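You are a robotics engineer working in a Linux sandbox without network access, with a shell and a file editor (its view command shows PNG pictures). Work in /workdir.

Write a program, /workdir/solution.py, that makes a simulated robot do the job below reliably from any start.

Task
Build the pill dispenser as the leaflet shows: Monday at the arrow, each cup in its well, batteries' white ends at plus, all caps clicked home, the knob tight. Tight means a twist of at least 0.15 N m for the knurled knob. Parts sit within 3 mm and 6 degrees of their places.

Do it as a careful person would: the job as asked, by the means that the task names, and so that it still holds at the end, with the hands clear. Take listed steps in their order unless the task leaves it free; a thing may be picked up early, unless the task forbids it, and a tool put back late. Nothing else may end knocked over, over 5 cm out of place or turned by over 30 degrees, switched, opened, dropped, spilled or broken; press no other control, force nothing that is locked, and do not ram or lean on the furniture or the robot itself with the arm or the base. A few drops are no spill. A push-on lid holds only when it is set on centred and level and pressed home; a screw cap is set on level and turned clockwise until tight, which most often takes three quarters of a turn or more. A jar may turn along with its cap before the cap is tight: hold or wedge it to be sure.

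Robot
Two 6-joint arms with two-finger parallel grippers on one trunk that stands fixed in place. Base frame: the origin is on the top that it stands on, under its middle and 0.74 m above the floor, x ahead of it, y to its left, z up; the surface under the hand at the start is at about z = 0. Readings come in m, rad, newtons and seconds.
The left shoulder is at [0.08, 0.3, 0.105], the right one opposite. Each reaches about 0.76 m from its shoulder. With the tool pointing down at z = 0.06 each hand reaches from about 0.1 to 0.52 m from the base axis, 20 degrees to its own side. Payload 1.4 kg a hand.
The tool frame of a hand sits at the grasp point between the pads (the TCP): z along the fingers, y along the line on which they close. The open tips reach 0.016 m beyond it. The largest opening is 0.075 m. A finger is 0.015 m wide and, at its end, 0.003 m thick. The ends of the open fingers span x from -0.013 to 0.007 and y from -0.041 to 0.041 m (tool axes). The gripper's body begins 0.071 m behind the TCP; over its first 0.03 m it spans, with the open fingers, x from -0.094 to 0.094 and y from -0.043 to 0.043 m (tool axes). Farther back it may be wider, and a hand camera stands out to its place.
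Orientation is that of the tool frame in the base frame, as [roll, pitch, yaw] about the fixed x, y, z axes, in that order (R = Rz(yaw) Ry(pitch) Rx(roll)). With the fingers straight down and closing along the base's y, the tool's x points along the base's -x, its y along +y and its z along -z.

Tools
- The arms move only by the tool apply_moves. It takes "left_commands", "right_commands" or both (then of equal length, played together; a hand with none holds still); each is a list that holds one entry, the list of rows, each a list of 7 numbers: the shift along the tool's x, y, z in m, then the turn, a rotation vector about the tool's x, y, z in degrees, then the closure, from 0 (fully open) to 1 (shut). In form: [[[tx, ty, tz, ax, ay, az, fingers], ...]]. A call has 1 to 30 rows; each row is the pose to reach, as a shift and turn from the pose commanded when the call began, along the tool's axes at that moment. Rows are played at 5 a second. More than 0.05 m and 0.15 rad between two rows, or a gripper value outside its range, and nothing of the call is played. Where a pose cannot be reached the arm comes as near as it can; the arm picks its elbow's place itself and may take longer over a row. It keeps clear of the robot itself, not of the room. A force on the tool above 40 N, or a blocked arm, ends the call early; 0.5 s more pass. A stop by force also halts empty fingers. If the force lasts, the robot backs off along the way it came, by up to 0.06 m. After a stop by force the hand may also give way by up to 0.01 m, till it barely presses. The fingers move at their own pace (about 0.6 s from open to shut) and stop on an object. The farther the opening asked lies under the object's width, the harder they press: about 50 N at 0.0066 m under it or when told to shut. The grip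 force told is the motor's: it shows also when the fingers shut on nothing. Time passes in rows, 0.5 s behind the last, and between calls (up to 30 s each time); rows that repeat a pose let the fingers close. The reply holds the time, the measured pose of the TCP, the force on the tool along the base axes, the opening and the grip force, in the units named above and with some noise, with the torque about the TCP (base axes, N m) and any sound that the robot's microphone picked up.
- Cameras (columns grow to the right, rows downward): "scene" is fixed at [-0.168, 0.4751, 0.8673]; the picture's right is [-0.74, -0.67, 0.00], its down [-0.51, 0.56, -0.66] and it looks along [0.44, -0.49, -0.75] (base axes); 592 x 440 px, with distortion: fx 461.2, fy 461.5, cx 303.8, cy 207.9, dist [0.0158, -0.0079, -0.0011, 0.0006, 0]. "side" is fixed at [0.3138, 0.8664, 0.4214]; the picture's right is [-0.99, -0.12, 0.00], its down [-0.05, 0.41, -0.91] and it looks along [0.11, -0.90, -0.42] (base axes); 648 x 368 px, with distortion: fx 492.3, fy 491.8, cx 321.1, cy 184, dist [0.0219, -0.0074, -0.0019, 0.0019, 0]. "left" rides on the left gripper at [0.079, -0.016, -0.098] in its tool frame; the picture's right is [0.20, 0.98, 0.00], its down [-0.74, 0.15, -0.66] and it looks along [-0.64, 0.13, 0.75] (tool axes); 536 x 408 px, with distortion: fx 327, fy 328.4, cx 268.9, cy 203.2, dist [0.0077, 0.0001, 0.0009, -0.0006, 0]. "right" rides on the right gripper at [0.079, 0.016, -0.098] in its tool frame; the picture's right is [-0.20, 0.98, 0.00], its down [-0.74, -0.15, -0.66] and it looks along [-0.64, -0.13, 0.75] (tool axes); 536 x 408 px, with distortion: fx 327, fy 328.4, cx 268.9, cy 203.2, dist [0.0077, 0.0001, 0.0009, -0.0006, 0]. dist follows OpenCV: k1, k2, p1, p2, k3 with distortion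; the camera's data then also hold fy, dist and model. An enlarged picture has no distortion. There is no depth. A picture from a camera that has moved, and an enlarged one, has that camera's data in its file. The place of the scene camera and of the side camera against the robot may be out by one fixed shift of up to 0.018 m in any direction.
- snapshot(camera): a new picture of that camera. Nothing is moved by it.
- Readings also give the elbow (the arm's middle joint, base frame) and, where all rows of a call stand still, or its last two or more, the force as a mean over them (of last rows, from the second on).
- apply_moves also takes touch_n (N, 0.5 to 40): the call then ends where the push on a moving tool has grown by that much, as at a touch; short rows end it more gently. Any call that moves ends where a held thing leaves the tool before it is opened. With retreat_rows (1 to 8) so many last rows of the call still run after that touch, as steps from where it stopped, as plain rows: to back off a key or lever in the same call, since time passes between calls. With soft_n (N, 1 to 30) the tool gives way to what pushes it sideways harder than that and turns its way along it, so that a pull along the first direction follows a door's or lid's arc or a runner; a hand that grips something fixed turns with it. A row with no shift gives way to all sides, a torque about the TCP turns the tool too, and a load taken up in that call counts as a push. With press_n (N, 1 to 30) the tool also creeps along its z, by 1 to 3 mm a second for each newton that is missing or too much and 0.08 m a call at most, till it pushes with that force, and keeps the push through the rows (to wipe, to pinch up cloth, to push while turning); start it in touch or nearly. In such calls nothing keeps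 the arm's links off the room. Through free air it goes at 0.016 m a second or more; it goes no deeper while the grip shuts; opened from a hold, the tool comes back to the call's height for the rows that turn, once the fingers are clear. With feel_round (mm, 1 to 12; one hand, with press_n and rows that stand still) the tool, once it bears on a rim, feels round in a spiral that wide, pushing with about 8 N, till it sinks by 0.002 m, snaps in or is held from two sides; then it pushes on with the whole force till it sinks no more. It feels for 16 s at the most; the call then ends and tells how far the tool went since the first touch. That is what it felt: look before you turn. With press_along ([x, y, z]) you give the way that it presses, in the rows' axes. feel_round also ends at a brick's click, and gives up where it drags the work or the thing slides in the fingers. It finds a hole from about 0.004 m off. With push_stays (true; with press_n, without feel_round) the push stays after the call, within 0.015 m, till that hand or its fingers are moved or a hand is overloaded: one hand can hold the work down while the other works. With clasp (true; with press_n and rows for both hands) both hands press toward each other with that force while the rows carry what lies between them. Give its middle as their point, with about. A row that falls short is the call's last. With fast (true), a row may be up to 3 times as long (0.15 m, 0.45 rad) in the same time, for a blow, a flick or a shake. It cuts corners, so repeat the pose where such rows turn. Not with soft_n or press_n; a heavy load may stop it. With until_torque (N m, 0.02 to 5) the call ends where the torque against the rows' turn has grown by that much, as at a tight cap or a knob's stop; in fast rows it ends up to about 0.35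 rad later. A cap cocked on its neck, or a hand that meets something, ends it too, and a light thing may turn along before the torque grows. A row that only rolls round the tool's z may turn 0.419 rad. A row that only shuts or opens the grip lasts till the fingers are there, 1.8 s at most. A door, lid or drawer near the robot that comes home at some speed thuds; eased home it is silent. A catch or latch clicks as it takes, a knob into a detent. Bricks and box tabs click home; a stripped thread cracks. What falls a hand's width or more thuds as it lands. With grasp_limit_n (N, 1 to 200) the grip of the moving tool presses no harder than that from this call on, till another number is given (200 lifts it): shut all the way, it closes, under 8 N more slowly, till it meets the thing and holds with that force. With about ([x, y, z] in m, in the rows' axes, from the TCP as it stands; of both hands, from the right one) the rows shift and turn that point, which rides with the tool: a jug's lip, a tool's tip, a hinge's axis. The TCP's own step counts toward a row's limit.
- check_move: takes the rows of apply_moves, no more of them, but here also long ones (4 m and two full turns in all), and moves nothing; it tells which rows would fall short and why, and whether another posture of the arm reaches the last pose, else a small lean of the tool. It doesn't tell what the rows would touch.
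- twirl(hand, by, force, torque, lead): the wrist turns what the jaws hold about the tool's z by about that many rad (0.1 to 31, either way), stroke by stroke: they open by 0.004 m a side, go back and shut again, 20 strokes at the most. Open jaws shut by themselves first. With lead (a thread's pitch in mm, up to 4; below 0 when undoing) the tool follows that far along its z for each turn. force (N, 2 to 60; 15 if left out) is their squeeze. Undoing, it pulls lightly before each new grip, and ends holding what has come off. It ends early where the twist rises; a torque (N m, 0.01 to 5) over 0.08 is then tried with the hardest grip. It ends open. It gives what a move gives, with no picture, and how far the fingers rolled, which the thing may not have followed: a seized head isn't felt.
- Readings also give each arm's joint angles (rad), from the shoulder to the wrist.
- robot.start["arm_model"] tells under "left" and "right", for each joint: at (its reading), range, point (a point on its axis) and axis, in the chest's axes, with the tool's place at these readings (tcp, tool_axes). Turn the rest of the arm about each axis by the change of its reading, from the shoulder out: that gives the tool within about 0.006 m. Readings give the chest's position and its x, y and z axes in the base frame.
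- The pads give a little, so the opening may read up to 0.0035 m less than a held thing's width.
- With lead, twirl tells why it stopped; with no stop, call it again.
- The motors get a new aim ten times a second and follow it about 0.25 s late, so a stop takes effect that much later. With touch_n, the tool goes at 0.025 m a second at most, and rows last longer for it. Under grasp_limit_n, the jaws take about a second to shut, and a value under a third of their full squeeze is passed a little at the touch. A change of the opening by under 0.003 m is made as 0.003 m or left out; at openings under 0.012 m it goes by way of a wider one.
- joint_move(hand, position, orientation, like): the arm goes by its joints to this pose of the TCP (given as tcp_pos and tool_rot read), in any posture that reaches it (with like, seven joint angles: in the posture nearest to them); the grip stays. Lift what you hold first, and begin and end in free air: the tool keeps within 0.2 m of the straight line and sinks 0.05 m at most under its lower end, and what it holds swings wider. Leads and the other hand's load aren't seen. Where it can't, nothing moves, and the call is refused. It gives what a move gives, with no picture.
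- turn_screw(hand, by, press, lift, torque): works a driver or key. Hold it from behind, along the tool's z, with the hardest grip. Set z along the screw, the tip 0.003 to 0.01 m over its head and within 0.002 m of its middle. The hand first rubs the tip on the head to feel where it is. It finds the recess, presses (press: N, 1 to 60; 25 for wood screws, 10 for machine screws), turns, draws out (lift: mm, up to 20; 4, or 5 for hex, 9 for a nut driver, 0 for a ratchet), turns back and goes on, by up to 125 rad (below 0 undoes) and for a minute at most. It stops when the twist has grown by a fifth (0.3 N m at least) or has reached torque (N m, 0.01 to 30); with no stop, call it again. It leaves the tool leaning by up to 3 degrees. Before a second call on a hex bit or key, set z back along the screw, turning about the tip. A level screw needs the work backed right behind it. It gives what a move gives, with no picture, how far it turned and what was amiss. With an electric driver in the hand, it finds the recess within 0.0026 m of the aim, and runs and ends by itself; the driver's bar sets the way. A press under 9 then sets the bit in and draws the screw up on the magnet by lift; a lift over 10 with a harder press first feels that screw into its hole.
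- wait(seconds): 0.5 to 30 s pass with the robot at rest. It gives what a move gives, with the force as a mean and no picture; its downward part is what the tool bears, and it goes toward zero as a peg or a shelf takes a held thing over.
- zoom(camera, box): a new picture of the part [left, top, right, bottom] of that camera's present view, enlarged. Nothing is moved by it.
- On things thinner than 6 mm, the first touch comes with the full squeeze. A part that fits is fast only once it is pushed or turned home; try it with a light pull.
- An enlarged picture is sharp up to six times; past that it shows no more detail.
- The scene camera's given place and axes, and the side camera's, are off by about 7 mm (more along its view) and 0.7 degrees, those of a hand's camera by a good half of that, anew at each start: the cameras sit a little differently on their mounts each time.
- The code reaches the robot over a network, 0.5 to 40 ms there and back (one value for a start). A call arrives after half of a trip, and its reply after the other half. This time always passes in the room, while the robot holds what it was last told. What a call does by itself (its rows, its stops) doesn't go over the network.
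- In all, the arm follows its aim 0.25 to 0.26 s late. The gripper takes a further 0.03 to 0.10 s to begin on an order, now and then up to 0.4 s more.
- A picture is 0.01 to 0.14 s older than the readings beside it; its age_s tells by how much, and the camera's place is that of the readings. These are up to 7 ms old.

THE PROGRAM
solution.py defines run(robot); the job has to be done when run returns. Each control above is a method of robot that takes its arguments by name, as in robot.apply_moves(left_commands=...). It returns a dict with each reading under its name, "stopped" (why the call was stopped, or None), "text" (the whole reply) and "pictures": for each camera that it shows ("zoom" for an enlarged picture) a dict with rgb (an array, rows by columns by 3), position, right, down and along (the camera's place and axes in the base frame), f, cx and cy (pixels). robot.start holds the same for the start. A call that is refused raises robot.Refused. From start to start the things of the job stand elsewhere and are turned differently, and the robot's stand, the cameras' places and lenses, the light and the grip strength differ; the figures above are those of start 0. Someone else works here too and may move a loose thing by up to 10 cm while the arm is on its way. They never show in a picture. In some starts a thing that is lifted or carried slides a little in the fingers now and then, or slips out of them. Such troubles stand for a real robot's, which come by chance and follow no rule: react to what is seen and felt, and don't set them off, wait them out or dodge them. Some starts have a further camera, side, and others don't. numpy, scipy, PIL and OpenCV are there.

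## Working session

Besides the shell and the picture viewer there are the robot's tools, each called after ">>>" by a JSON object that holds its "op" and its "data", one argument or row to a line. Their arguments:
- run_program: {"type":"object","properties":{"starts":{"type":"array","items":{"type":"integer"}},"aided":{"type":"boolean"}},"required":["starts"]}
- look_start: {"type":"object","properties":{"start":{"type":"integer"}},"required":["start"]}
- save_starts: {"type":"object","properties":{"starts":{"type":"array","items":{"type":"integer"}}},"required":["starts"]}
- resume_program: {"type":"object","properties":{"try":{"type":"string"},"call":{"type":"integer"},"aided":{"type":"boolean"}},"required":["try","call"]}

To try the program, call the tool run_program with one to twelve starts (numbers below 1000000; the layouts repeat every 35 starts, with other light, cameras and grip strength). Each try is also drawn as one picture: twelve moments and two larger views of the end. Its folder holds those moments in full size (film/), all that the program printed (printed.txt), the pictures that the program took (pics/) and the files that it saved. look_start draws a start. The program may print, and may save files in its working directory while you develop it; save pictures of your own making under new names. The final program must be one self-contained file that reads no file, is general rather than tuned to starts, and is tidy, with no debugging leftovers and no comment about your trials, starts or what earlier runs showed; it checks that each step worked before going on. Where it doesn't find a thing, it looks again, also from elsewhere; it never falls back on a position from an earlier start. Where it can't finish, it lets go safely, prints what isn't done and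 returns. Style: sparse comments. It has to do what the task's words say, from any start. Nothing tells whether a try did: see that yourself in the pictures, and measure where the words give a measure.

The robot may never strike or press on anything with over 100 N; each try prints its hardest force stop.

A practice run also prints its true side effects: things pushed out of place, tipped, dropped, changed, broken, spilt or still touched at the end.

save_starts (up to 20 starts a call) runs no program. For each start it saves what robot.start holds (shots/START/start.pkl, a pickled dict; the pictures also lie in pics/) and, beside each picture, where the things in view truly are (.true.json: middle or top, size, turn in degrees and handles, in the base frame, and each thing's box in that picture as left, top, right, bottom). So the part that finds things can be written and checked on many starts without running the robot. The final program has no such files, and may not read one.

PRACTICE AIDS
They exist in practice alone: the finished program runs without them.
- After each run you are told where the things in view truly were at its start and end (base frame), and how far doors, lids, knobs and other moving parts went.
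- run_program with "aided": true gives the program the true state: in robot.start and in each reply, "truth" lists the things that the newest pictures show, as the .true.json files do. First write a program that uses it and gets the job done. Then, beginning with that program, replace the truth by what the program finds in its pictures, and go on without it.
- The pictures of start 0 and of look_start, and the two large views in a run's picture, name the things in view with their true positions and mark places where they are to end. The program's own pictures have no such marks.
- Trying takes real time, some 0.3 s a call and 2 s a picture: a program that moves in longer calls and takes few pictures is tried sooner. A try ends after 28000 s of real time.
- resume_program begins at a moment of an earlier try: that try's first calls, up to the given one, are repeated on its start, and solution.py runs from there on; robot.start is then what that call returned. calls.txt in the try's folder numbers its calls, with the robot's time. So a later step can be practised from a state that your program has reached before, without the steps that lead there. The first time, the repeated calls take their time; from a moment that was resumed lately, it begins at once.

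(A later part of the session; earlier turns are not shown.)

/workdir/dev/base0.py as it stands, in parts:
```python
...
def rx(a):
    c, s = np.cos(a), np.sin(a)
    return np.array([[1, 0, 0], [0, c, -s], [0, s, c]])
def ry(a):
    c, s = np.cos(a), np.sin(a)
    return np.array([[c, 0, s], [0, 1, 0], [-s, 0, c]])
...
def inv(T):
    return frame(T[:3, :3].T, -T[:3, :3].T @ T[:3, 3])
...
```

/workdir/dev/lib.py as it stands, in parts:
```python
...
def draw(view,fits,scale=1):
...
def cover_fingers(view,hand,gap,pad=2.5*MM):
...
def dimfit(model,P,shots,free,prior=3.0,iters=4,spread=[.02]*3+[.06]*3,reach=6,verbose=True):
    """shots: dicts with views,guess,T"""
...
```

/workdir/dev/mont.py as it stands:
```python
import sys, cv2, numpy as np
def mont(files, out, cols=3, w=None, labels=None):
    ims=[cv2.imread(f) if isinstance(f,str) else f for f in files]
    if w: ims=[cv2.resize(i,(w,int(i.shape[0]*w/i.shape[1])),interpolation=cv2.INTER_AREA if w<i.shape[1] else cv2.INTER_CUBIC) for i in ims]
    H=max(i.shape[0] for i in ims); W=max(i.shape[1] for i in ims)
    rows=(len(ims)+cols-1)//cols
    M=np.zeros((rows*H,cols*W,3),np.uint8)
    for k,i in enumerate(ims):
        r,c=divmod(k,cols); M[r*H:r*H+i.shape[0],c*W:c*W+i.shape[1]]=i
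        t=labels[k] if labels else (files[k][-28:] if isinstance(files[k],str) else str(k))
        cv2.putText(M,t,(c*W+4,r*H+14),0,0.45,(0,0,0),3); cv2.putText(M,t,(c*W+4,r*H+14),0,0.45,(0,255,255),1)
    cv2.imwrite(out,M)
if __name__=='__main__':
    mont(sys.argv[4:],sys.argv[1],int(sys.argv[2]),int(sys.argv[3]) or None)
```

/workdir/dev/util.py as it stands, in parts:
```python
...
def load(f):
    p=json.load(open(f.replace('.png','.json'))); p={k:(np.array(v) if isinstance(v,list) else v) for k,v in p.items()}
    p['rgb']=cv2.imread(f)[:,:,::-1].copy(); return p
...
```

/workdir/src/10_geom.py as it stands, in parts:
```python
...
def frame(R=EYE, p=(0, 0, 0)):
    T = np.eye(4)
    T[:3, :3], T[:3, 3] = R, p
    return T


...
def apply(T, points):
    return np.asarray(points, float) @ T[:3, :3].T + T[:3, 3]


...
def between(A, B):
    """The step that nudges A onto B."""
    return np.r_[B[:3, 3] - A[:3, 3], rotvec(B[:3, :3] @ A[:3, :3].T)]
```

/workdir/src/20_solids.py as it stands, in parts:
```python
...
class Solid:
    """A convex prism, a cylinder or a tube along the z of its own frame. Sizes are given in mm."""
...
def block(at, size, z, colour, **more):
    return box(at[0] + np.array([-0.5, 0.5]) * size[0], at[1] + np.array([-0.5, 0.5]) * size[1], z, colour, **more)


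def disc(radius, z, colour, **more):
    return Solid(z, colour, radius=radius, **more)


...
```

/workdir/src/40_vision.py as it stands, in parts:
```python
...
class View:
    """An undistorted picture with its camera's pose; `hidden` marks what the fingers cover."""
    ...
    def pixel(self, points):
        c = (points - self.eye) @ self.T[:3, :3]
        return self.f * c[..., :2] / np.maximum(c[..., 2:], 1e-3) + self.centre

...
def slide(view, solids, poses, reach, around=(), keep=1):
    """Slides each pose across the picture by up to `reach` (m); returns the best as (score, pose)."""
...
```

View /workdir/v/m1.png

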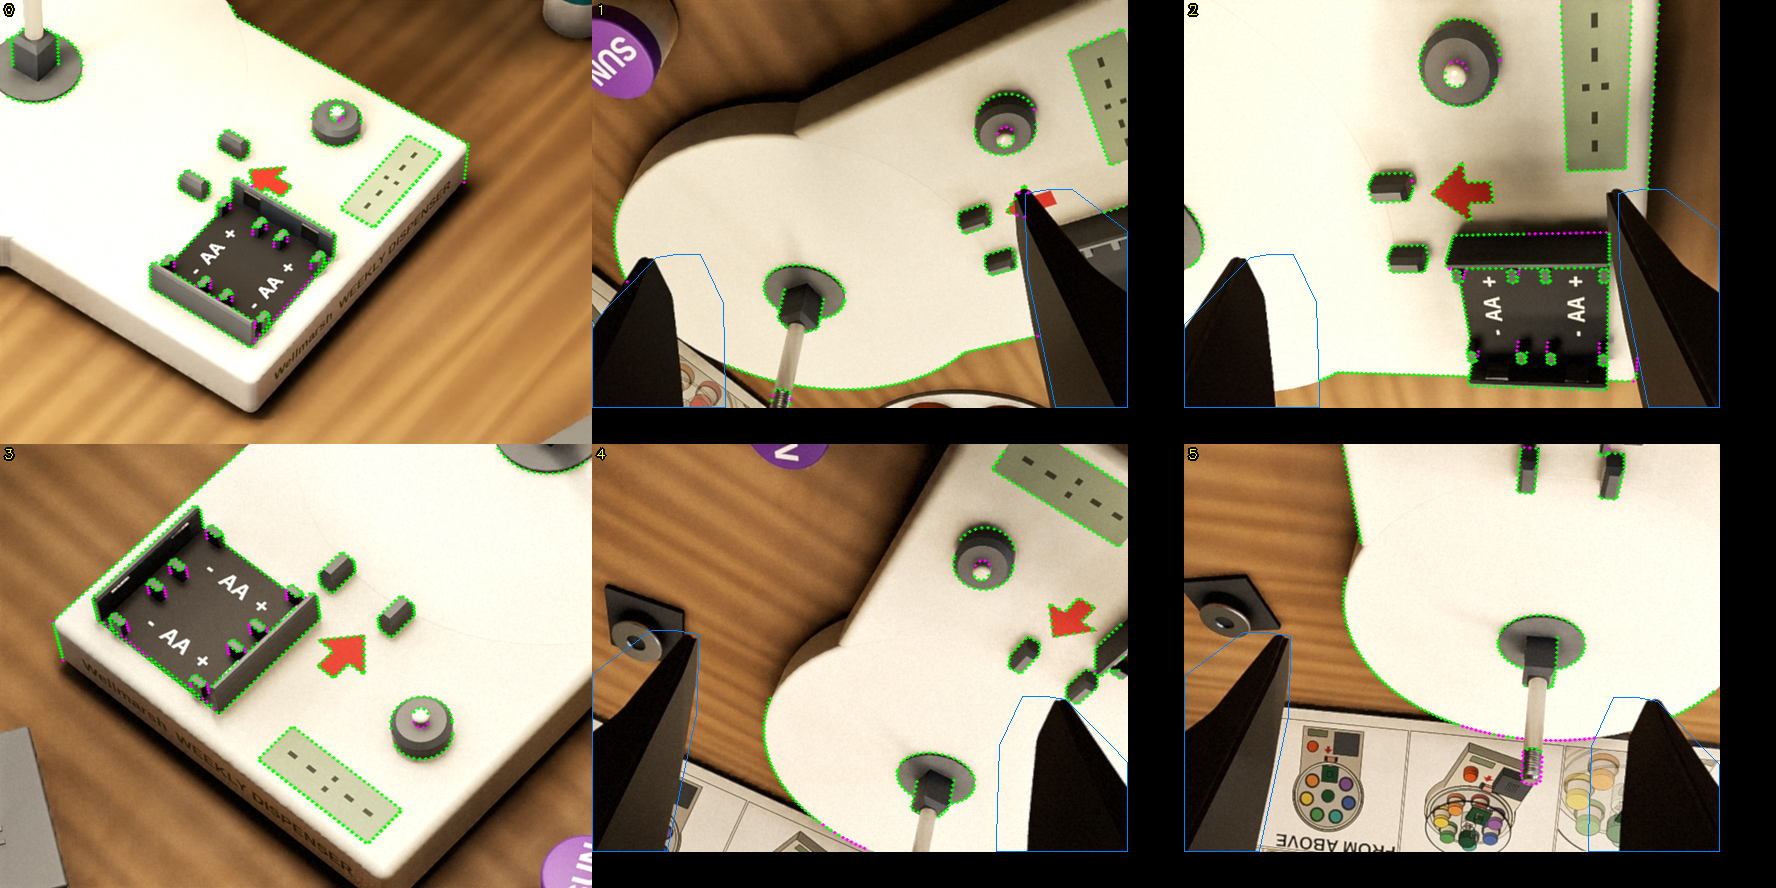

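```bash
cd /workdir; cat > dev/t.py <<'E'
exec(open('dev/lib.py').read())
def tool_pose(d,h): return frame(Rotation.from_euler('xyz',d[h+'_tool_rot']).as_matrix(),d[h+'_tcp_pos'])
acc={'left':[],'right':[]}
for s in range(35):
    d=pickle.load(open(f'shots/{s}/start.pkl','rb'))
    for h in acc:
        p=d['pictures'][h]; g=p['rgb'].max(2)
        m=(cv2.GaussianBlur(g,(0,0),0.8)<50).astype(np.uint8)
        n,lab=cv2.connectedComponents(m); m=lab==lab[400,268 if 0 else (130 if h=='right' else 410)]
        tips=[]
        for a,b in ((130,220),(320,400)):
            ys,xs=np.nonzero(m[100:300,a:b])
            if len(ys)==0: tips+= [np.nan,np.nan]; continue
            k=ys<=ys.min()+2; tips+=[xs[k].mean()+a,ys.min()+100]
        acc[h].append(tips)
for h in acc:
    a=np.array(acc[h]); print(h,np.nanmedian(a,0),np.nanpercentile(a,[15,85],axis=0)); print(a[:6])
    d=pickle.load(open(f'shots/0/start.pkl','rb')); v=View(d['pictures'][h]); print(v.pixel(apply(tool_pose(d,h),np.array([(0,-39,16),(0,39,16)])*MM)))
D=pickle.load(open('runs/006_start24/log.pkl','rb'))
ims=[cv2.resize(D['log'][k]['pics'][1]['rgb'][170:,:,::-1],None,fx=1.5,fy=1.5,interpolation=cv2.INTER_CUBIC) for k in (2,3)]
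mont([(255*(i/255.)**0.5).astype(np.uint8) for i in ims],'v/m1.png',2)
E
time python3 dev/t.py
```

```text
left [174.5    140.5    361.8889 174.    ] [[172.3929 100.     355.0667 165.    ]
 [180.75   146.25   367.9488 180.    ]]
[[     nan      nan 362.6667 176.    ]
 [180.5    131.     373.2    165.    ]
 [181.5    137.     368.1    169.    ]
 [179.6923 139.     361.7857 170.    ]
 [165.8    142.     353.25   173.    ]
 [174.5    100.     366.4467 100.    ]]
[[175.8866 152.8273]
 [355.4499 183.6603]]
right [170.9737 164.     361.7059 143.    ] [[135.4826 111.     356.3339 133.4   ]
 [180.98   181.8    373.1    147.8   ]]
[[178.9302 186.          nan      nan]
 [145.5312 100.     368.3158 147.    ]
 [138.359  117.     358.7143 145.    ]
 [151.3913 151.     356.2143 145.    ]
 [137.8571 110.     358.3158 148.    ]
 [178.4118 119.          nan      nan]]
[[182.5557 184.8252]
 [363.1897 154.3384]]
real	0m0.964s
user	0m1.032s
sys	0m0.132s
```

View /workdir/v/m1.png

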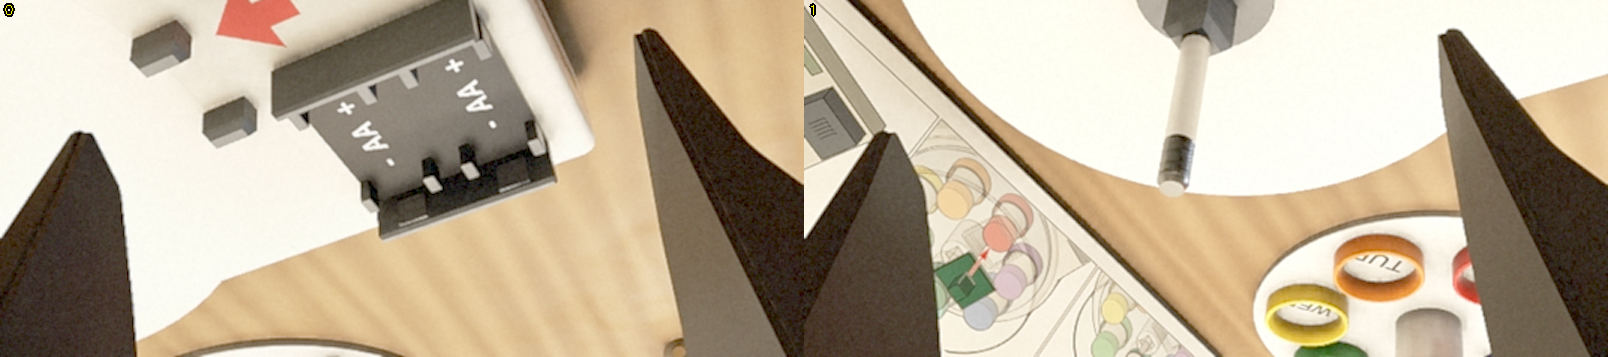

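```bash
cd /workdir; cat > dev/t.py <<'E'
exec(open('dev/lib.py').read())
def tool_pose(d,h): return frame(Rotation.from_euler('xyz',d[h+'_tool_rot']).as_matrix(),d[h+'_tcp_pos'])
BLACK=(25,22,20)
PF=dict(xa=-8,xb=6,xc=9,xd=-32,t0=3,t1=8,t2=24,zk=-10,sl=3,tip=16,gap=75)
def fingers(p,gap):
    S=[]; slant=ry(-np.radians(p['sl']))
    for s in (1,-1):
        a=gap/2+(p['gap']-75)/2
        S.append(Solid(sorted((-s*a,-s*(a+1))),BLACK,[(p['xb'],p['tip']),(p['xa'],p['tip']),(p['xd'],-25),(p['xc'],-25)],R=rx(np.pi/2),edges='sf'))
        for (z0,t0),(z1,t1) in (((p['tip'],p['t0']),(p['zk'],p['t1'])),((p['zk'],p['t1']),(-40,p['t2']))):
            o=[(s*a,z0-16),(s*a,z1-16),(s*(a+t1),z1-16),(s*(a+t0),z0-16)][::s]
            S.append(Solid((-1,0),BLACK,o,at=(p['xb'],0,16),R=slant@np.array([[0,0,1],[1,0,0],[0,1,0]]),edges='sf'))
    return S
def undist(p):
    K=np.array([[p['f'],0,p['cx']],[0,p['fy'],p['cy']],[0,0,1]]);K2=K.copy();K2[1,1]=p['f']
    return {**p,'rgb':cv2.undistort(p['rgb'],K,p['dist'],None,K2)}
shots=[]
S=fingers(PF,75)
for s in range(35):
    d=pickle.load(open(f'shots/{s}/start.pkl','rb'))
    for h in ('left','right'):
        v=View(undist(d['pictures'][h])); v.T=inv(tool_pose(d,h))@v.T
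        # slide in tool frame: use a frame whose z is towards the camera
        sc,T=slide(v,S,[np.eye(4)],0.012)[0] if 0 else (0,np.eye(4))
        f=Fit([v],S,np.eye(4),[.003]*3+[.005]*3,reach=24)
        f=Fit([v],S,np.eye(4),[.003]*3+[.005]*3,reach=10,start=f.T)
        shots.append(dict(views=[v],guess=np.eye(4),T=f.T,h=h,sc=f.score))
print(np.round([s['sc'] for s in shots],2))
P=dimfit(lambda p:fingers(p,75),PF,shots,['xa','xb','xc','xd','t0','t1','t2','zk','sl'],iters=7,spread=[.003]*3+[.005]*3,reach=8)
for h in('left','right'):
    a=np.array([between(np.eye(4),s['T']) for s in shots if s['h']==h and s['fit'].score>0.35])*np.r_[[1000]*3,[57.3]*3]; print(h,len(a),a.mean(0),a.std(0))
mont([draw(sh['views'][0],[sh['fit']],2)[200:700,150:950] for sh in shots[2:6]],'v/m1.png',2)
E
time python3 dev/t.py
```

```text
Traceback (most recent call last):
  File "/workdir/dev/t.py", line 25, in <module>
    f=Fit([v],S,np.eye(4),[.003]*3+[.005]*3,reach=24)
  File "/workdir/src/40_vision.py", line 138, in __init__
    edges = [e for e in (Edges(view, solids, T, around) for view in views) if len(e)]
                        ^^^^^^^^^^^^^^^^^^^^^^^^^^^^^^^^^^^^^^^^^^^^^^^^^^
  File "/workdir/src/40_vision.py", line 138, in <genexpr>
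    edges = [e for e in (Edges(view, solids, T, around) for view in views) if len(e)]
                         ~~~~~^^^^^^^^^^^^^^^^^^^^^^^^^
  File "/workdir/src/40_vision.py", line 90, in __init__
    depth, which, colour = (np.stack(np.split(a, 2)) for a in cast(scene + list(around), view.eye, rays))
                                                              ~~~~^^^^^^^^^^^^^^^^^^^^^^^^^^^^^^^^^^^^^^
  File "/workdir/src/40_vision.py", line 54, in cast
    colour = np.tile(np.array(WOOD, float), (len(rays), 1))
                              ^^^^
NameError: name 'WOOD' is not defined

real	0m0.354s
user	0m0.498s
sys	0m0.052s
```

View /workdir/v/m1.png

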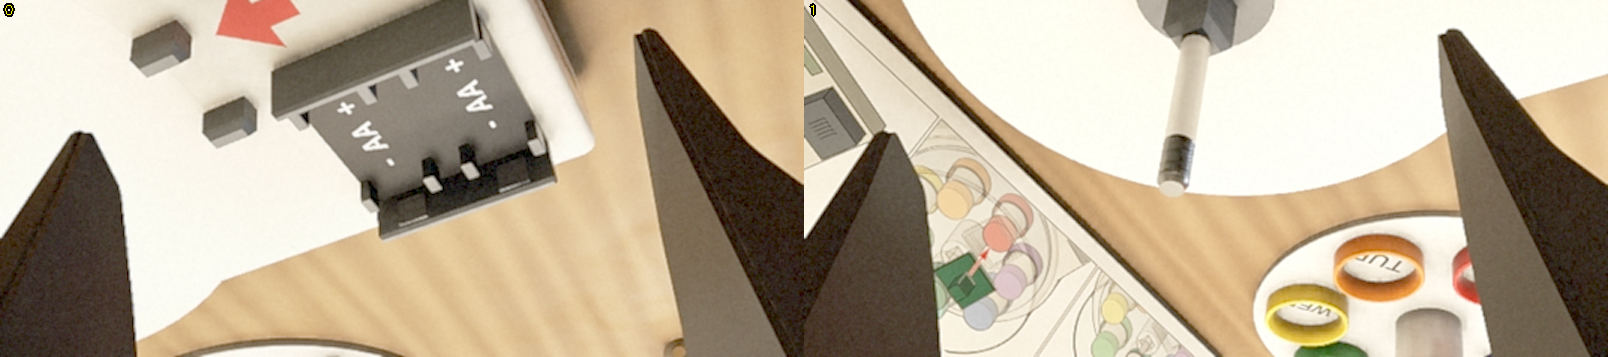

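```bash
cd /workdir; cat > src/30_parts.py <<'E'
WOOD=(170,115,62)
E
time python3 dev/t.py
```

```text
[0.26 0.27 0.3  0.28 0.28 0.26 0.28 0.28 0.28 0.3  0.3  0.31 0.28 0.31 0.31 0.26 0.29 0.29 0.24 0.3  0.31 0.33 0.27 0.29 0.31 0.24 0.22 0.25 0.29 0.35 0.24 0.28 0.26 0.3  0.29 0.35 0.26 0.35 0.26
 0.26 0.29 0.25 0.3  0.39 0.26 0.29 0.27 0.28 0.29 0.24 0.3  0.28 0.3  0.34 0.29 0.31 0.32 0.29 0.31 0.29 0.29 0.33 0.3  0.32 0.29 0.31 0.24 0.33 0.29 0.28]
0 score 0.288 min 0.22 maxstep 3.48
1 score 0.339 min 0.27 maxstep 3.55
2 score 0.372 min 0.31 maxstep 0.81
3 score 0.391 min 0.31 maxstep 0.41
4 score 0.396 min 0.33 maxstep 0.26
5 score 0.396 min 0.34 maxstep 0.28
6 score 0.398 min 0.34 maxstep 0.13
xa=-4.97(0.4), xb=5.07(0.4), xc=7.34(0.4), xd=-35.43(0.4), t0=3.20, t1=7.18, t2=17.67(0.2), zk=-11.69(0.4), sl=2.63(0.2)
left 34 [ 0.0098  0.1612 -1.2609 -0.0459  0.0267  0.1035] [3.4744 2.5661 3.206  0.0898 0.0494 0.0537]
right 34 [-0.008  -0.15   -0.8628  0.0798 -0.0012  0.0161] [3.4649 2.4922 3.1449 0.1153 0.0325 0.0805]
real	0m23.377s
user	0m23.191s
sys	0m0.515s
```

View /workdir/v/m1.png

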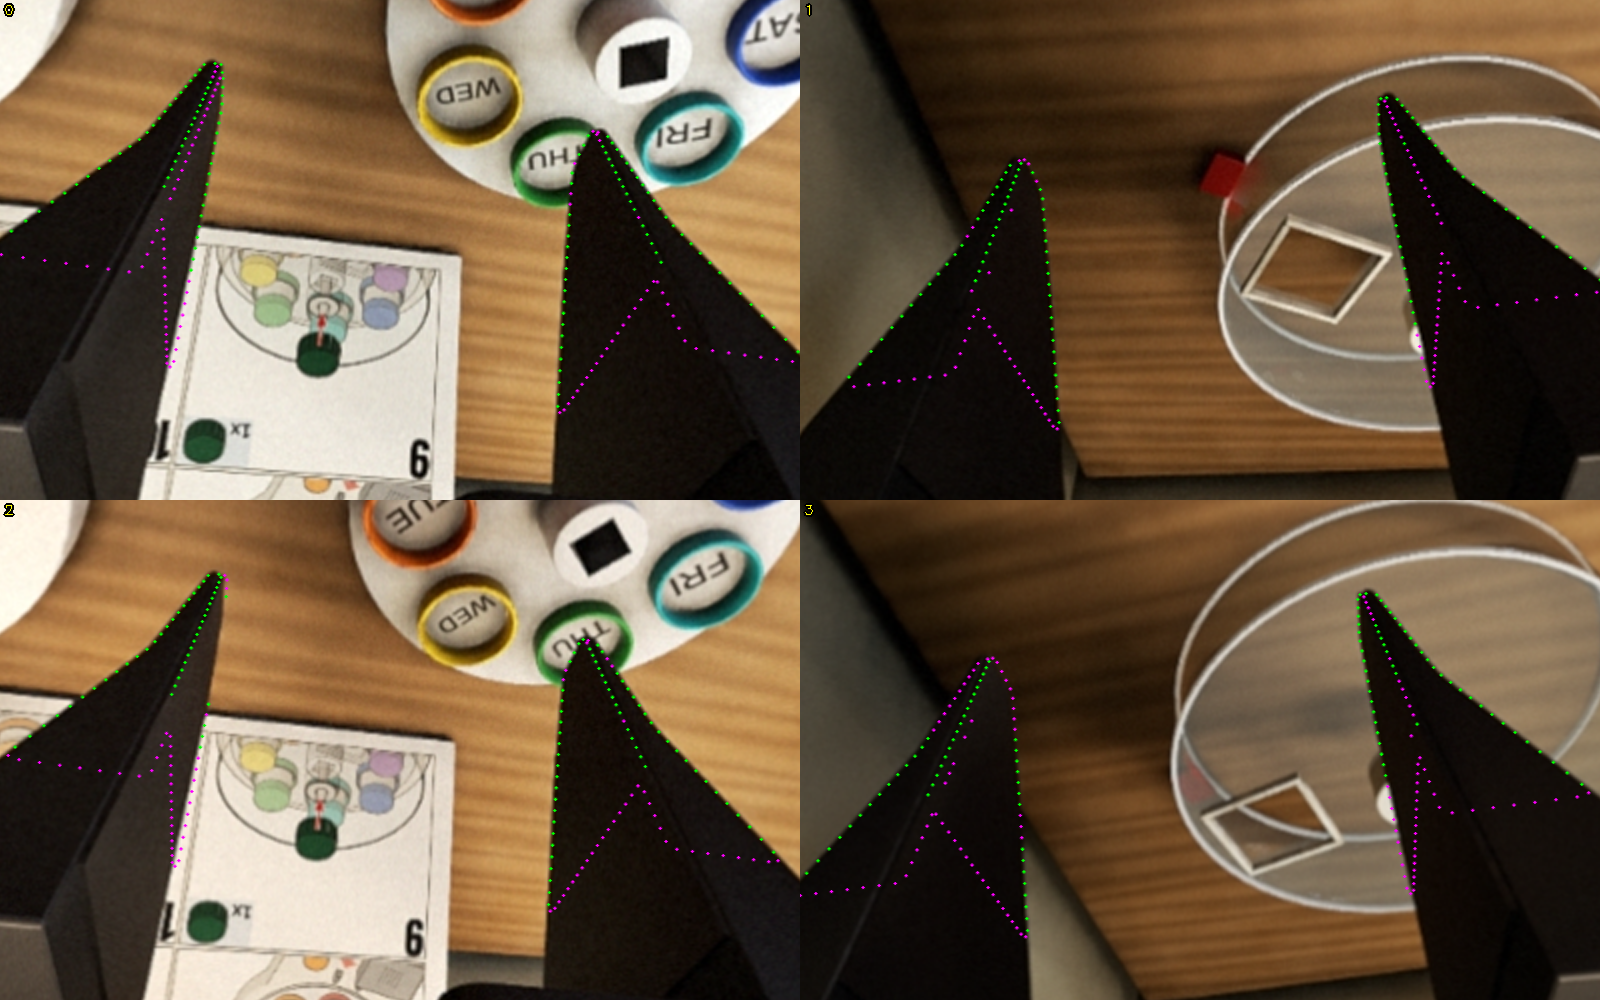

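```bash
cd /workdir; cat > src/30_parts.py <<'E'
# ---------------------------------------------------------------- the parts (mm)

WOOD, WHITE, GREY, DARK, BLACK = (170, 115, 62), (235, 232, 222), (78, 78, 80), (50, 46, 44), (0, 0, 0)
RED = (220, 45, 38)
DECK = 28


def base_model():
    top = lambda height: (DECK, DECK + height)
    solids = [disc(92, (0, DECK), WHITE, fillet=3, edges='s'),
              box((-172, 0), (-77.8, 77.8), (0, DECK), WHITE, fillet=3, edges='s'),
              box((-161, -111), (9.6, 62.4), top(2.1), DARK, edges='sf'),
              box((-165.4, -148.6), (-64.9, -15.1), top(0.2), (180, 188, 140)),
              Solid(top(0.2), RED, [(-106.5, -9), (-117.9, 1.7), (-117.9, -19.7)]),
              box((-125.7, -117.9), (-12.7, -5.3), top(0.2), RED),
              disc(10.3, top(6.1), GREY, at=(-122, -50), edges='sf'),
              disc(2.7, top(12.9), WHITE, at=(-122, -50), fillet=2, edges='s'),
              disc(19.9, top(1.4), (120, 118, 115), edges='sf'),
              block((0, 0), (13.8, 13.8), top(19.2), GREY, edges='sf'),
              disc(4, (DECK, 85), (205, 195, 175), edges=''),
              disc(4, (85, 99.5), GREY, fillet=1, edges='s')]
    solids += [block((-136, y), (50, 2.5), top(14.5), GREY, edges='sf') for y in (8.4, 63.6)]
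    solids += [block((-95.1, y), (11.7, 5.7), top(7.1), GREY, edges='sf') for y in (-13.8, 13.8)]
    solids += [block((x, y), (2.8, 5.5), top(9.1), (110, 105, 102), edges='s')
               for x in (-159.6, -141.4, -130.6, -112.4) for y in (17, 55)]
    return solids


def finger_model(gap):
    """The faces of the fingers that the hand's camera sees, in the tool frame."""
    solids, inner = [], gap / MM / 2
    back = ry(-2.6 * DEG) @ np.array([[0, 0, 1], [1, 0, 0], [0, 1, 0]])
    for s in (1, -1):
        solids.append(Solid(sorted((-s * inner, -s * (inner + 1))), BLACK, [(5.1, 16), (-5, 16), (-35.4, -25), (7.3, -25)],
                            R=rx(np.pi / 2), edges='sf'))
        for (z0, t0), (z1, t1) in (((0, 3.2), (-27.7, 7.2)), ((-27.7, 7.2), (-56, 17.7))):
            outline = [(s * inner, z0), (s * inner, z1), (s * (inner + t1), z1), (s * (inner + t0), z0)][::s]
            solids.append(Solid((-1, 0), BLACK, outline, at=(5.1, 0, 16), R=back, edges='sf'))
    return solids


BASE = base_model()
E
cat > dev/t.py <<'E'
exec(open('dev/lib.py').read())
out={}
for run in (24,2,5,12):
  D=pickle.load(open(f'runs/006_start{run}/log.pkl','rb')); B=D['B']; Ms=[]
  for gap,T,p in D['fing'][:3]:
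    v=View(p); v.T=inv(T)@v.T; S=finger_model(gap)
    f=Fit([v],S,np.eye(4),[.003]*3+[.005]*3,reach=24); f=Fit([v],S,np.eye(4),[.003]*3+[.005]*3,reach=8,start=f.T)
    print(run,gap,f.score,between(np.eye(4),f.T)*np.r_[[1000]*3,[57.3]*3]); Ms.append(f.T)
  M=Ms[0]; rows=[]
  for l in D['log']:
    vs=[View(p) for p in l['pics']]
    for v in vs: v.T=l['T']@inv(M)@inv(l['T'])@v.T; cover_fingers(v,l['T'],0.075,1*MM)
    s,T=slide(vs[0],BASE,[B],0.04)[0]
    f=Fit(vs[:1],BASE,B,[.02]*3+[.06]*3,reach=12,start=T); f=Fit(vs,BASE,B,[.02]*3+[.06]*3,reach=5,start=f.T)
    g=Fit(vs[:1],BASE,B,[.02]*3+[.06]*3,reach=5,start=f.T)
    Tt=B@inv(f.T)@l['T']; T2=B@inv(g.T)@l['T']
    rows.append(dict(h=l['h'],q=l['q'],T=l['T'],cmd=l['cmd'],true=Tt,score=f.score,d=between(Tt,T2),F=l['F']))
  out[run]=rows
  e=np.array([between(r['T'],r['true']) for r in rows])*np.r_[[1000]*3,[57.3]*3]
  print('err mean',e.mean(0),'std',e.std(0),'score',min(r['score'] for r in rows),'1x vs both',np.array([r['d'] for r in rows]).std(0)*np.r_[[1000]*3,[57.3]*3])
pickle.dump(out,open('dev/armerr.pkl','wb'))
E
time python3 dev/t.py
```

```text
24 0.0749 0.3871479824039494 [ 3.7597 -5.13   -0.4479  0.2182  0.0984 -0.1186]
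24 0.053 0.44252171370308135 [ 4.0536 -5.006  -0.4715  0.2827  0.0661 -0.1031]
24 0.0299 0.38477968079139785 [ 4.4925 -5.1061 -1.2936  0.2423  0.0401  0.0005]
err mean [-1.1492 -0.194   1.1716  0.4454 -0.2635 -1.3786] std [0.7559 1.033  0.4159 0.3269 0.3734 0.1808] score 0.7161172032998788 1x vs both [0.1465 0.1777 0.2679 0.0794 0.0719 0.0525]
2 0.0751 0.4006764448636166 [ 2.4697  2.6404  1.0924  0.1532 -0.02   -0.0977]
2 0.0529 0.363684040613162 [ 2.7695  2.7608  0.8733 -0.0135 -0.0425 -0.0293]
2 0.03 0.37515739070723936 [ 3.3205  2.3652 -0.0406 -0.0096 -0.0864 -0.0912]
err mean [-0.2752 -8.6345  2.508  -0.1753 -3.6783 -1.0272] std [1.0429 2.0785 2.3682 0.7077 0.2524 0.3434] score 0.6781253916308623 1x vs both [0.1916 0.2009 0.3161 0.1016 0.0675 0.0521]
5 0.0751 0.3912429080610497 [-0.6551 -0.9934 -4.3507  0.1574 -0.0216 -0.0749]
5 0.0529 0.3291490867808871 [-0.9473 -1.2835 -3.5725  0.1682 -0.0319 -0.0095]
5 0.0301 0.39699371678575746 [-0.3101 -1.218  -4.5265  0.1535 -0.0237  0.0417]
err mean [ 1.0258 -0.3416 -0.7647 -0.7287  0.4655  2.1594] std [0.9471 1.5166 0.6417 0.3999 0.4503 0.138 ] score 0.7141930146508618 1x vs both [0.1665 0.1806 0.2627 0.0885 0.0886 0.0525]
12 0.075 0.36327320391463686 [-2.8032 -1.894  -3.0789  0.0583 -0.0105 -0.0195]
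12 0.053 0.34665434722416616 [-2.7954 -1.8554 -2.6904 -0.0315 -0.052  -0.0093]
12 0.03 0.3450403627245886 [-2.7476 -1.8892 -2.5803 -0.0667 -0.0688 -0.025 ]
err mean [ -6.5913 -17.6013   4.8711  -5.6     -1.8593  -0.4245] std [4.3101 2.6315 3.38   0.5566 1.3284 0.5466] score 0.394421550626691 1x vs both [0.1504 0.2251 0.3068 0.0981 0.0634 0.0627]
real	0m43.163s
user	0m42.555s
sys	0m0.692s
```

```bash
cd /workdir; ls; ls dev src runs; wc -l src/* dev/*.py; cat src/10_geom.py src/20_solids.py
```

```text
dev
pics
runs
shots
solution.py
src
start0
v
dev:
Pbase.pkl
armerr.pkl
ba0.py
base0.py
basemodel.py
baseviews.pkl
e1.py
e2.py
e3.py
k0.py
lay.py
lib.py
mont.py
t.py
util.py

runs:
003_start24
004_start24
005_start24
006_start12
006_start2
006_start24
006_start5
007_start17
007_start19

src:
10_geom.py
20_solids.py
30_parts.py
40_vision.py
   99 src/10_geom.py
  100 src/20_solids.py
   42 src/30_parts.py
  193 src/40_vision.py
   49 dev/ba0.py
  114 dev/base0.py
   16 dev/basemodel.py
   31 dev/e1.py
   35 dev/e2.py
   41 dev/e3.py
   31 dev/k0.py
    9 dev/lay.py
   59 dev/lib.py
   14 dev/mont.py
   21 dev/t.py
   25 dev/util.py
  879 total
"""Builds the weekly pill dispenser in the order of its leaflet.

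Every part has a small solid model. The hand cameras fit these models to the edges in their pictures, so that a held
part is steered against its seat as one camera sees both, whatever the error of the arm's own readings.
"""
import itertools

import cv2
import numpy as np
from scipy.spatial.transform import Rotation

MM, DEG = 0.001, np.pi / 180
EYE = np.eye(3)
UP = np.array([0.0, 0.0, 1.0])


# ---------------------------------------------------------------- geometry

def rx(a):
    c, s = np.cos(a), np.sin(a)
    return np.array([[1, 0, 0], [0, c, -s], [0, s, c]])


def ry(a):
    c, s = np.cos(a), np.sin(a)
    return np.array([[c, 0, s], [0, 1, 0], [-s, 0, c]])


def rz(a):
    c, s = np.cos(a), np.sin(a)
    return np.array([[c, -s, 0], [s, c, 0], [0, 0, 1]])


def turn(vector):
    return cv2.Rodrigues(np.asarray(vector, float))[0]


def rotvec(T):
    return Rotation.from_matrix(T[:3, :3]).as_rotvec()


def frame(R=EYE, p=(0, 0, 0)):
    T = np.eye(4)
    T[:3, :3], T[:3, 3] = R, p
    return T


def shift(x=0.0, y=0.0, z=0.0):
    return frame(EYE, (x, y, z))


def flat(x, y, yaw=0.0, z=0.0):
    return frame(rz(yaw), (x, y, z))


def inv(T):
    return frame(T[:3, :3].T, -T[:3, :3].T @ T[:3, 3])


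def apply(T, points):
    return np.asarray(points, float) @ T[:3, :3].T + T[:3, 3]


def norm(v):
    return np.linalg.norm(v, axis=-1)


def unit(v):
    return v / np.maximum(norm(v), 1e-12)[..., None]


def wrap(angle, period=2 * np.pi):
    return (angle + period / 2) % period - period / 2


def yaw_of(T):
    return np.arctan2(T[1, 0] - T[0, 1], T[0, 0] + T[1, 1])


def lean_of(T):
    return np.arccos(np.clip(T[2, 2], -1, 1))


def levelled(T, z=None):
    return flat(T[0, 3], T[1, 3], yaw_of(T), T[2, 3] if z is None else z)


def nudged(T, step, about=None):
    """T after a shift step[:3] and a turn step[3:] about a point, both in the outer axes."""
    about = T[:3, 3] if about is None else about
    R = turn(step[3:])
    return frame(R @ T[:3, :3], about + R @ (T[:3, 3] - about) + step[:3])


def between(A, B):
    """The step that nudges A onto B."""
    return np.r_[B[:3, 3] - A[:3, 3], rotvec(B[:3, :3] @ A[:3, :3].T)]


# ---------------------------------------------------------------- solids

class Solid:
    """A convex prism, a cylinder or a tube along the z of its own frame. Sizes are given in mm."""

    def __init__(self, z, colour, outline=None, radius=0.0, bore=0.0, at=(0, 0), R=EYE, fillet=0.0, edges='sfc'):
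        self.z = np.array(z, float) * MM
        self.colour = np.array(colour, float)
        self.radius, self.bore, self.fillet = radius * MM, bore * MM, fillet * MM
        self.T = frame(R, np.r_[at, 0][:3] * MM)
        self.edges = edges  # which to look for: s silhouettes, f the foot's rim, c creases
        self.outline = None if outline is None else np.array(outline, float) * MM
        if outline is not None:
            self.sides = np.roll(self.outline, -1, 0) - self.outline
            self.normals = np.c_[unit(self.sides)[:, ::-1] * [1, -1], np.zeros(len(outline))]
            self.offsets = (self.normals[:, :2] * self.outline).sum(1)
        self.reach = self.radius if outline is None else norm(self.outline).max()

    def hit(self, eye, rays):
        """Where rays enter the solid (inf if never), and whether they enter by an end face."""
        with np.errstate(divide='ignore', invalid='ignore'):
            a, b = (self.z[:, None] - eye[2]) / rays[:, 2]
            face, leave = np.minimum(a, b), np.maximum(a, b)
            if self.outline is None:
                near, far = self.crossing(eye, rays, self.radius)
            else:
                slope = rays @ self.normals.T
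                t = (self.offsets - self.normals @ eye) / slope
                near, far = np.where(slope < 0, t, -np.inf).max(1), np.where(slope >= 0, t, np.inf).min(1)
            enter = np.maximum(face, near)
            if self.bore:
                near, exit_ = self.crossing(eye, rays, self.bore)
                enter = np.where((near < enter) & (enter < exit_), exit_, enter)
            return np.where((enter < np.minimum(leave, far)) & (enter > 0), enter, np.inf), enter == face

    @staticmethod
    def crossing(eye, rays, radius):
        a, b = (rays[:, :2] ** 2).sum(1), rays[:, :2] @ eye[:2]
        root = np.sqrt(b * b - a * (eye[:2] @ eye[:2] - radius ** 2))
        return (-b - root) / a, (-b + root) / a

    def rims(self, eye, spacing):
        """Points on the edges that face the eye: as if sharp, as rounded, and their directions."""
        pieces = []

        def add(points, along, one, other):
            pieces.append(np.stack(np.broadcast_arrays(points, along, one, other)))

        def line(a, b, one, other):
            n = int(norm(b - a) / spacing + 0.6)
            add(a + (np.arange(n)[:, None] + 0.5) / max(n, 1) * (b - a), unit(b - a), one, other)

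        if self.outline is None:
            for radius, sign in ((self.radius, 1), (self.bore, -1)):
                n = max(int(2 * np.pi * radius / spacing), 8) if radius else 0
                a = (np.arange(n) + 0.3) * 2 * np.pi / max(n, 1)
                out = np.c_[np.cos(a), np.sin(a), 0 * a]
                for z, end in zip(self.z, (-UP, UP)):
                    add(out * radius + UP * z, np.cross(UP, out), end, out * sign)
        else:
            for k, (corner, side) in enumerate(zip(self.outline, self.sides)):
                for z, end in zip(self.z, (-UP, UP)):
                    line(np.r_[corner, z], np.r_[corner + side, z], end, self.normals[k])
                line(np.r_[corner, self.z[0]], np.r_[corner, self.z[1]], self.normals[k - 1], self.normals[k])
        sharp, along, one, other = np.concatenate(pieces, 1)
        facing = ((eye - sharp) * one).sum(1) > 0, ((eye - sharp) * other).sum(1) > 0
        crease = facing[0] & facing[1]
        wanted = np.where(one[:, 2] < 0, 'f' in self.edges, 's' in self.edges)
        keep = (facing[0] != facing[1]) & wanted | crease & ('c' in self.edges) & (along[:, 2] == 0)
        outward = unit(np.cross(along, eye - sharp))
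        outward *= np.sign((outward * (one + other)).sum(1))[:, None]
        outward[crease] = unit(one + other)[crease]
        found = [np.stack([sharp, sharp + self.fillet * (outward - one - other), along])[:, keep]]
        if self.outline is None and 's' in self.edges and norm(eye[:2]) > self.radius:
            pieces.clear()
            for sign in (-1, 1):
                a = np.arctan2(eye[1], eye[0]) + sign * np.arccos(self.radius / norm(eye[:2]))
                foot = self.radius * np.array([np.cos(a), np.sin(a), 0])
                line(foot + UP * (self.z[0] + self.fillet), foot + UP * (self.z[1] - self.fillet), UP, UP)
            found.append(np.concatenate(pieces, 1)[[0, 0, 1]])
        return np.concatenate(found, 1)


def box(x, y, z, colour, **more):
    a, b = (x[1] - x[0]) / 2, (y[1] - y[0]) / 2
    return Solid(z, colour, [(-a, -b), (a, -b), (a, b), (-a, b)], at=(np.mean(x), np.mean(y)), **more)


def block(at, size, z, colour, **more):
    return box(at[0] + np.array([-0.5, 0.5]) * size[0], at[1] + np.array([-0.5, 0.5]) * size[1], z, colour, **more)


def disc(radius, z, colour, **more):
    return Solid(z, colour, radius=radius, **more)


def placed(solids, T):
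    return [(solid, T @ solid.T) for solid in solids]
```

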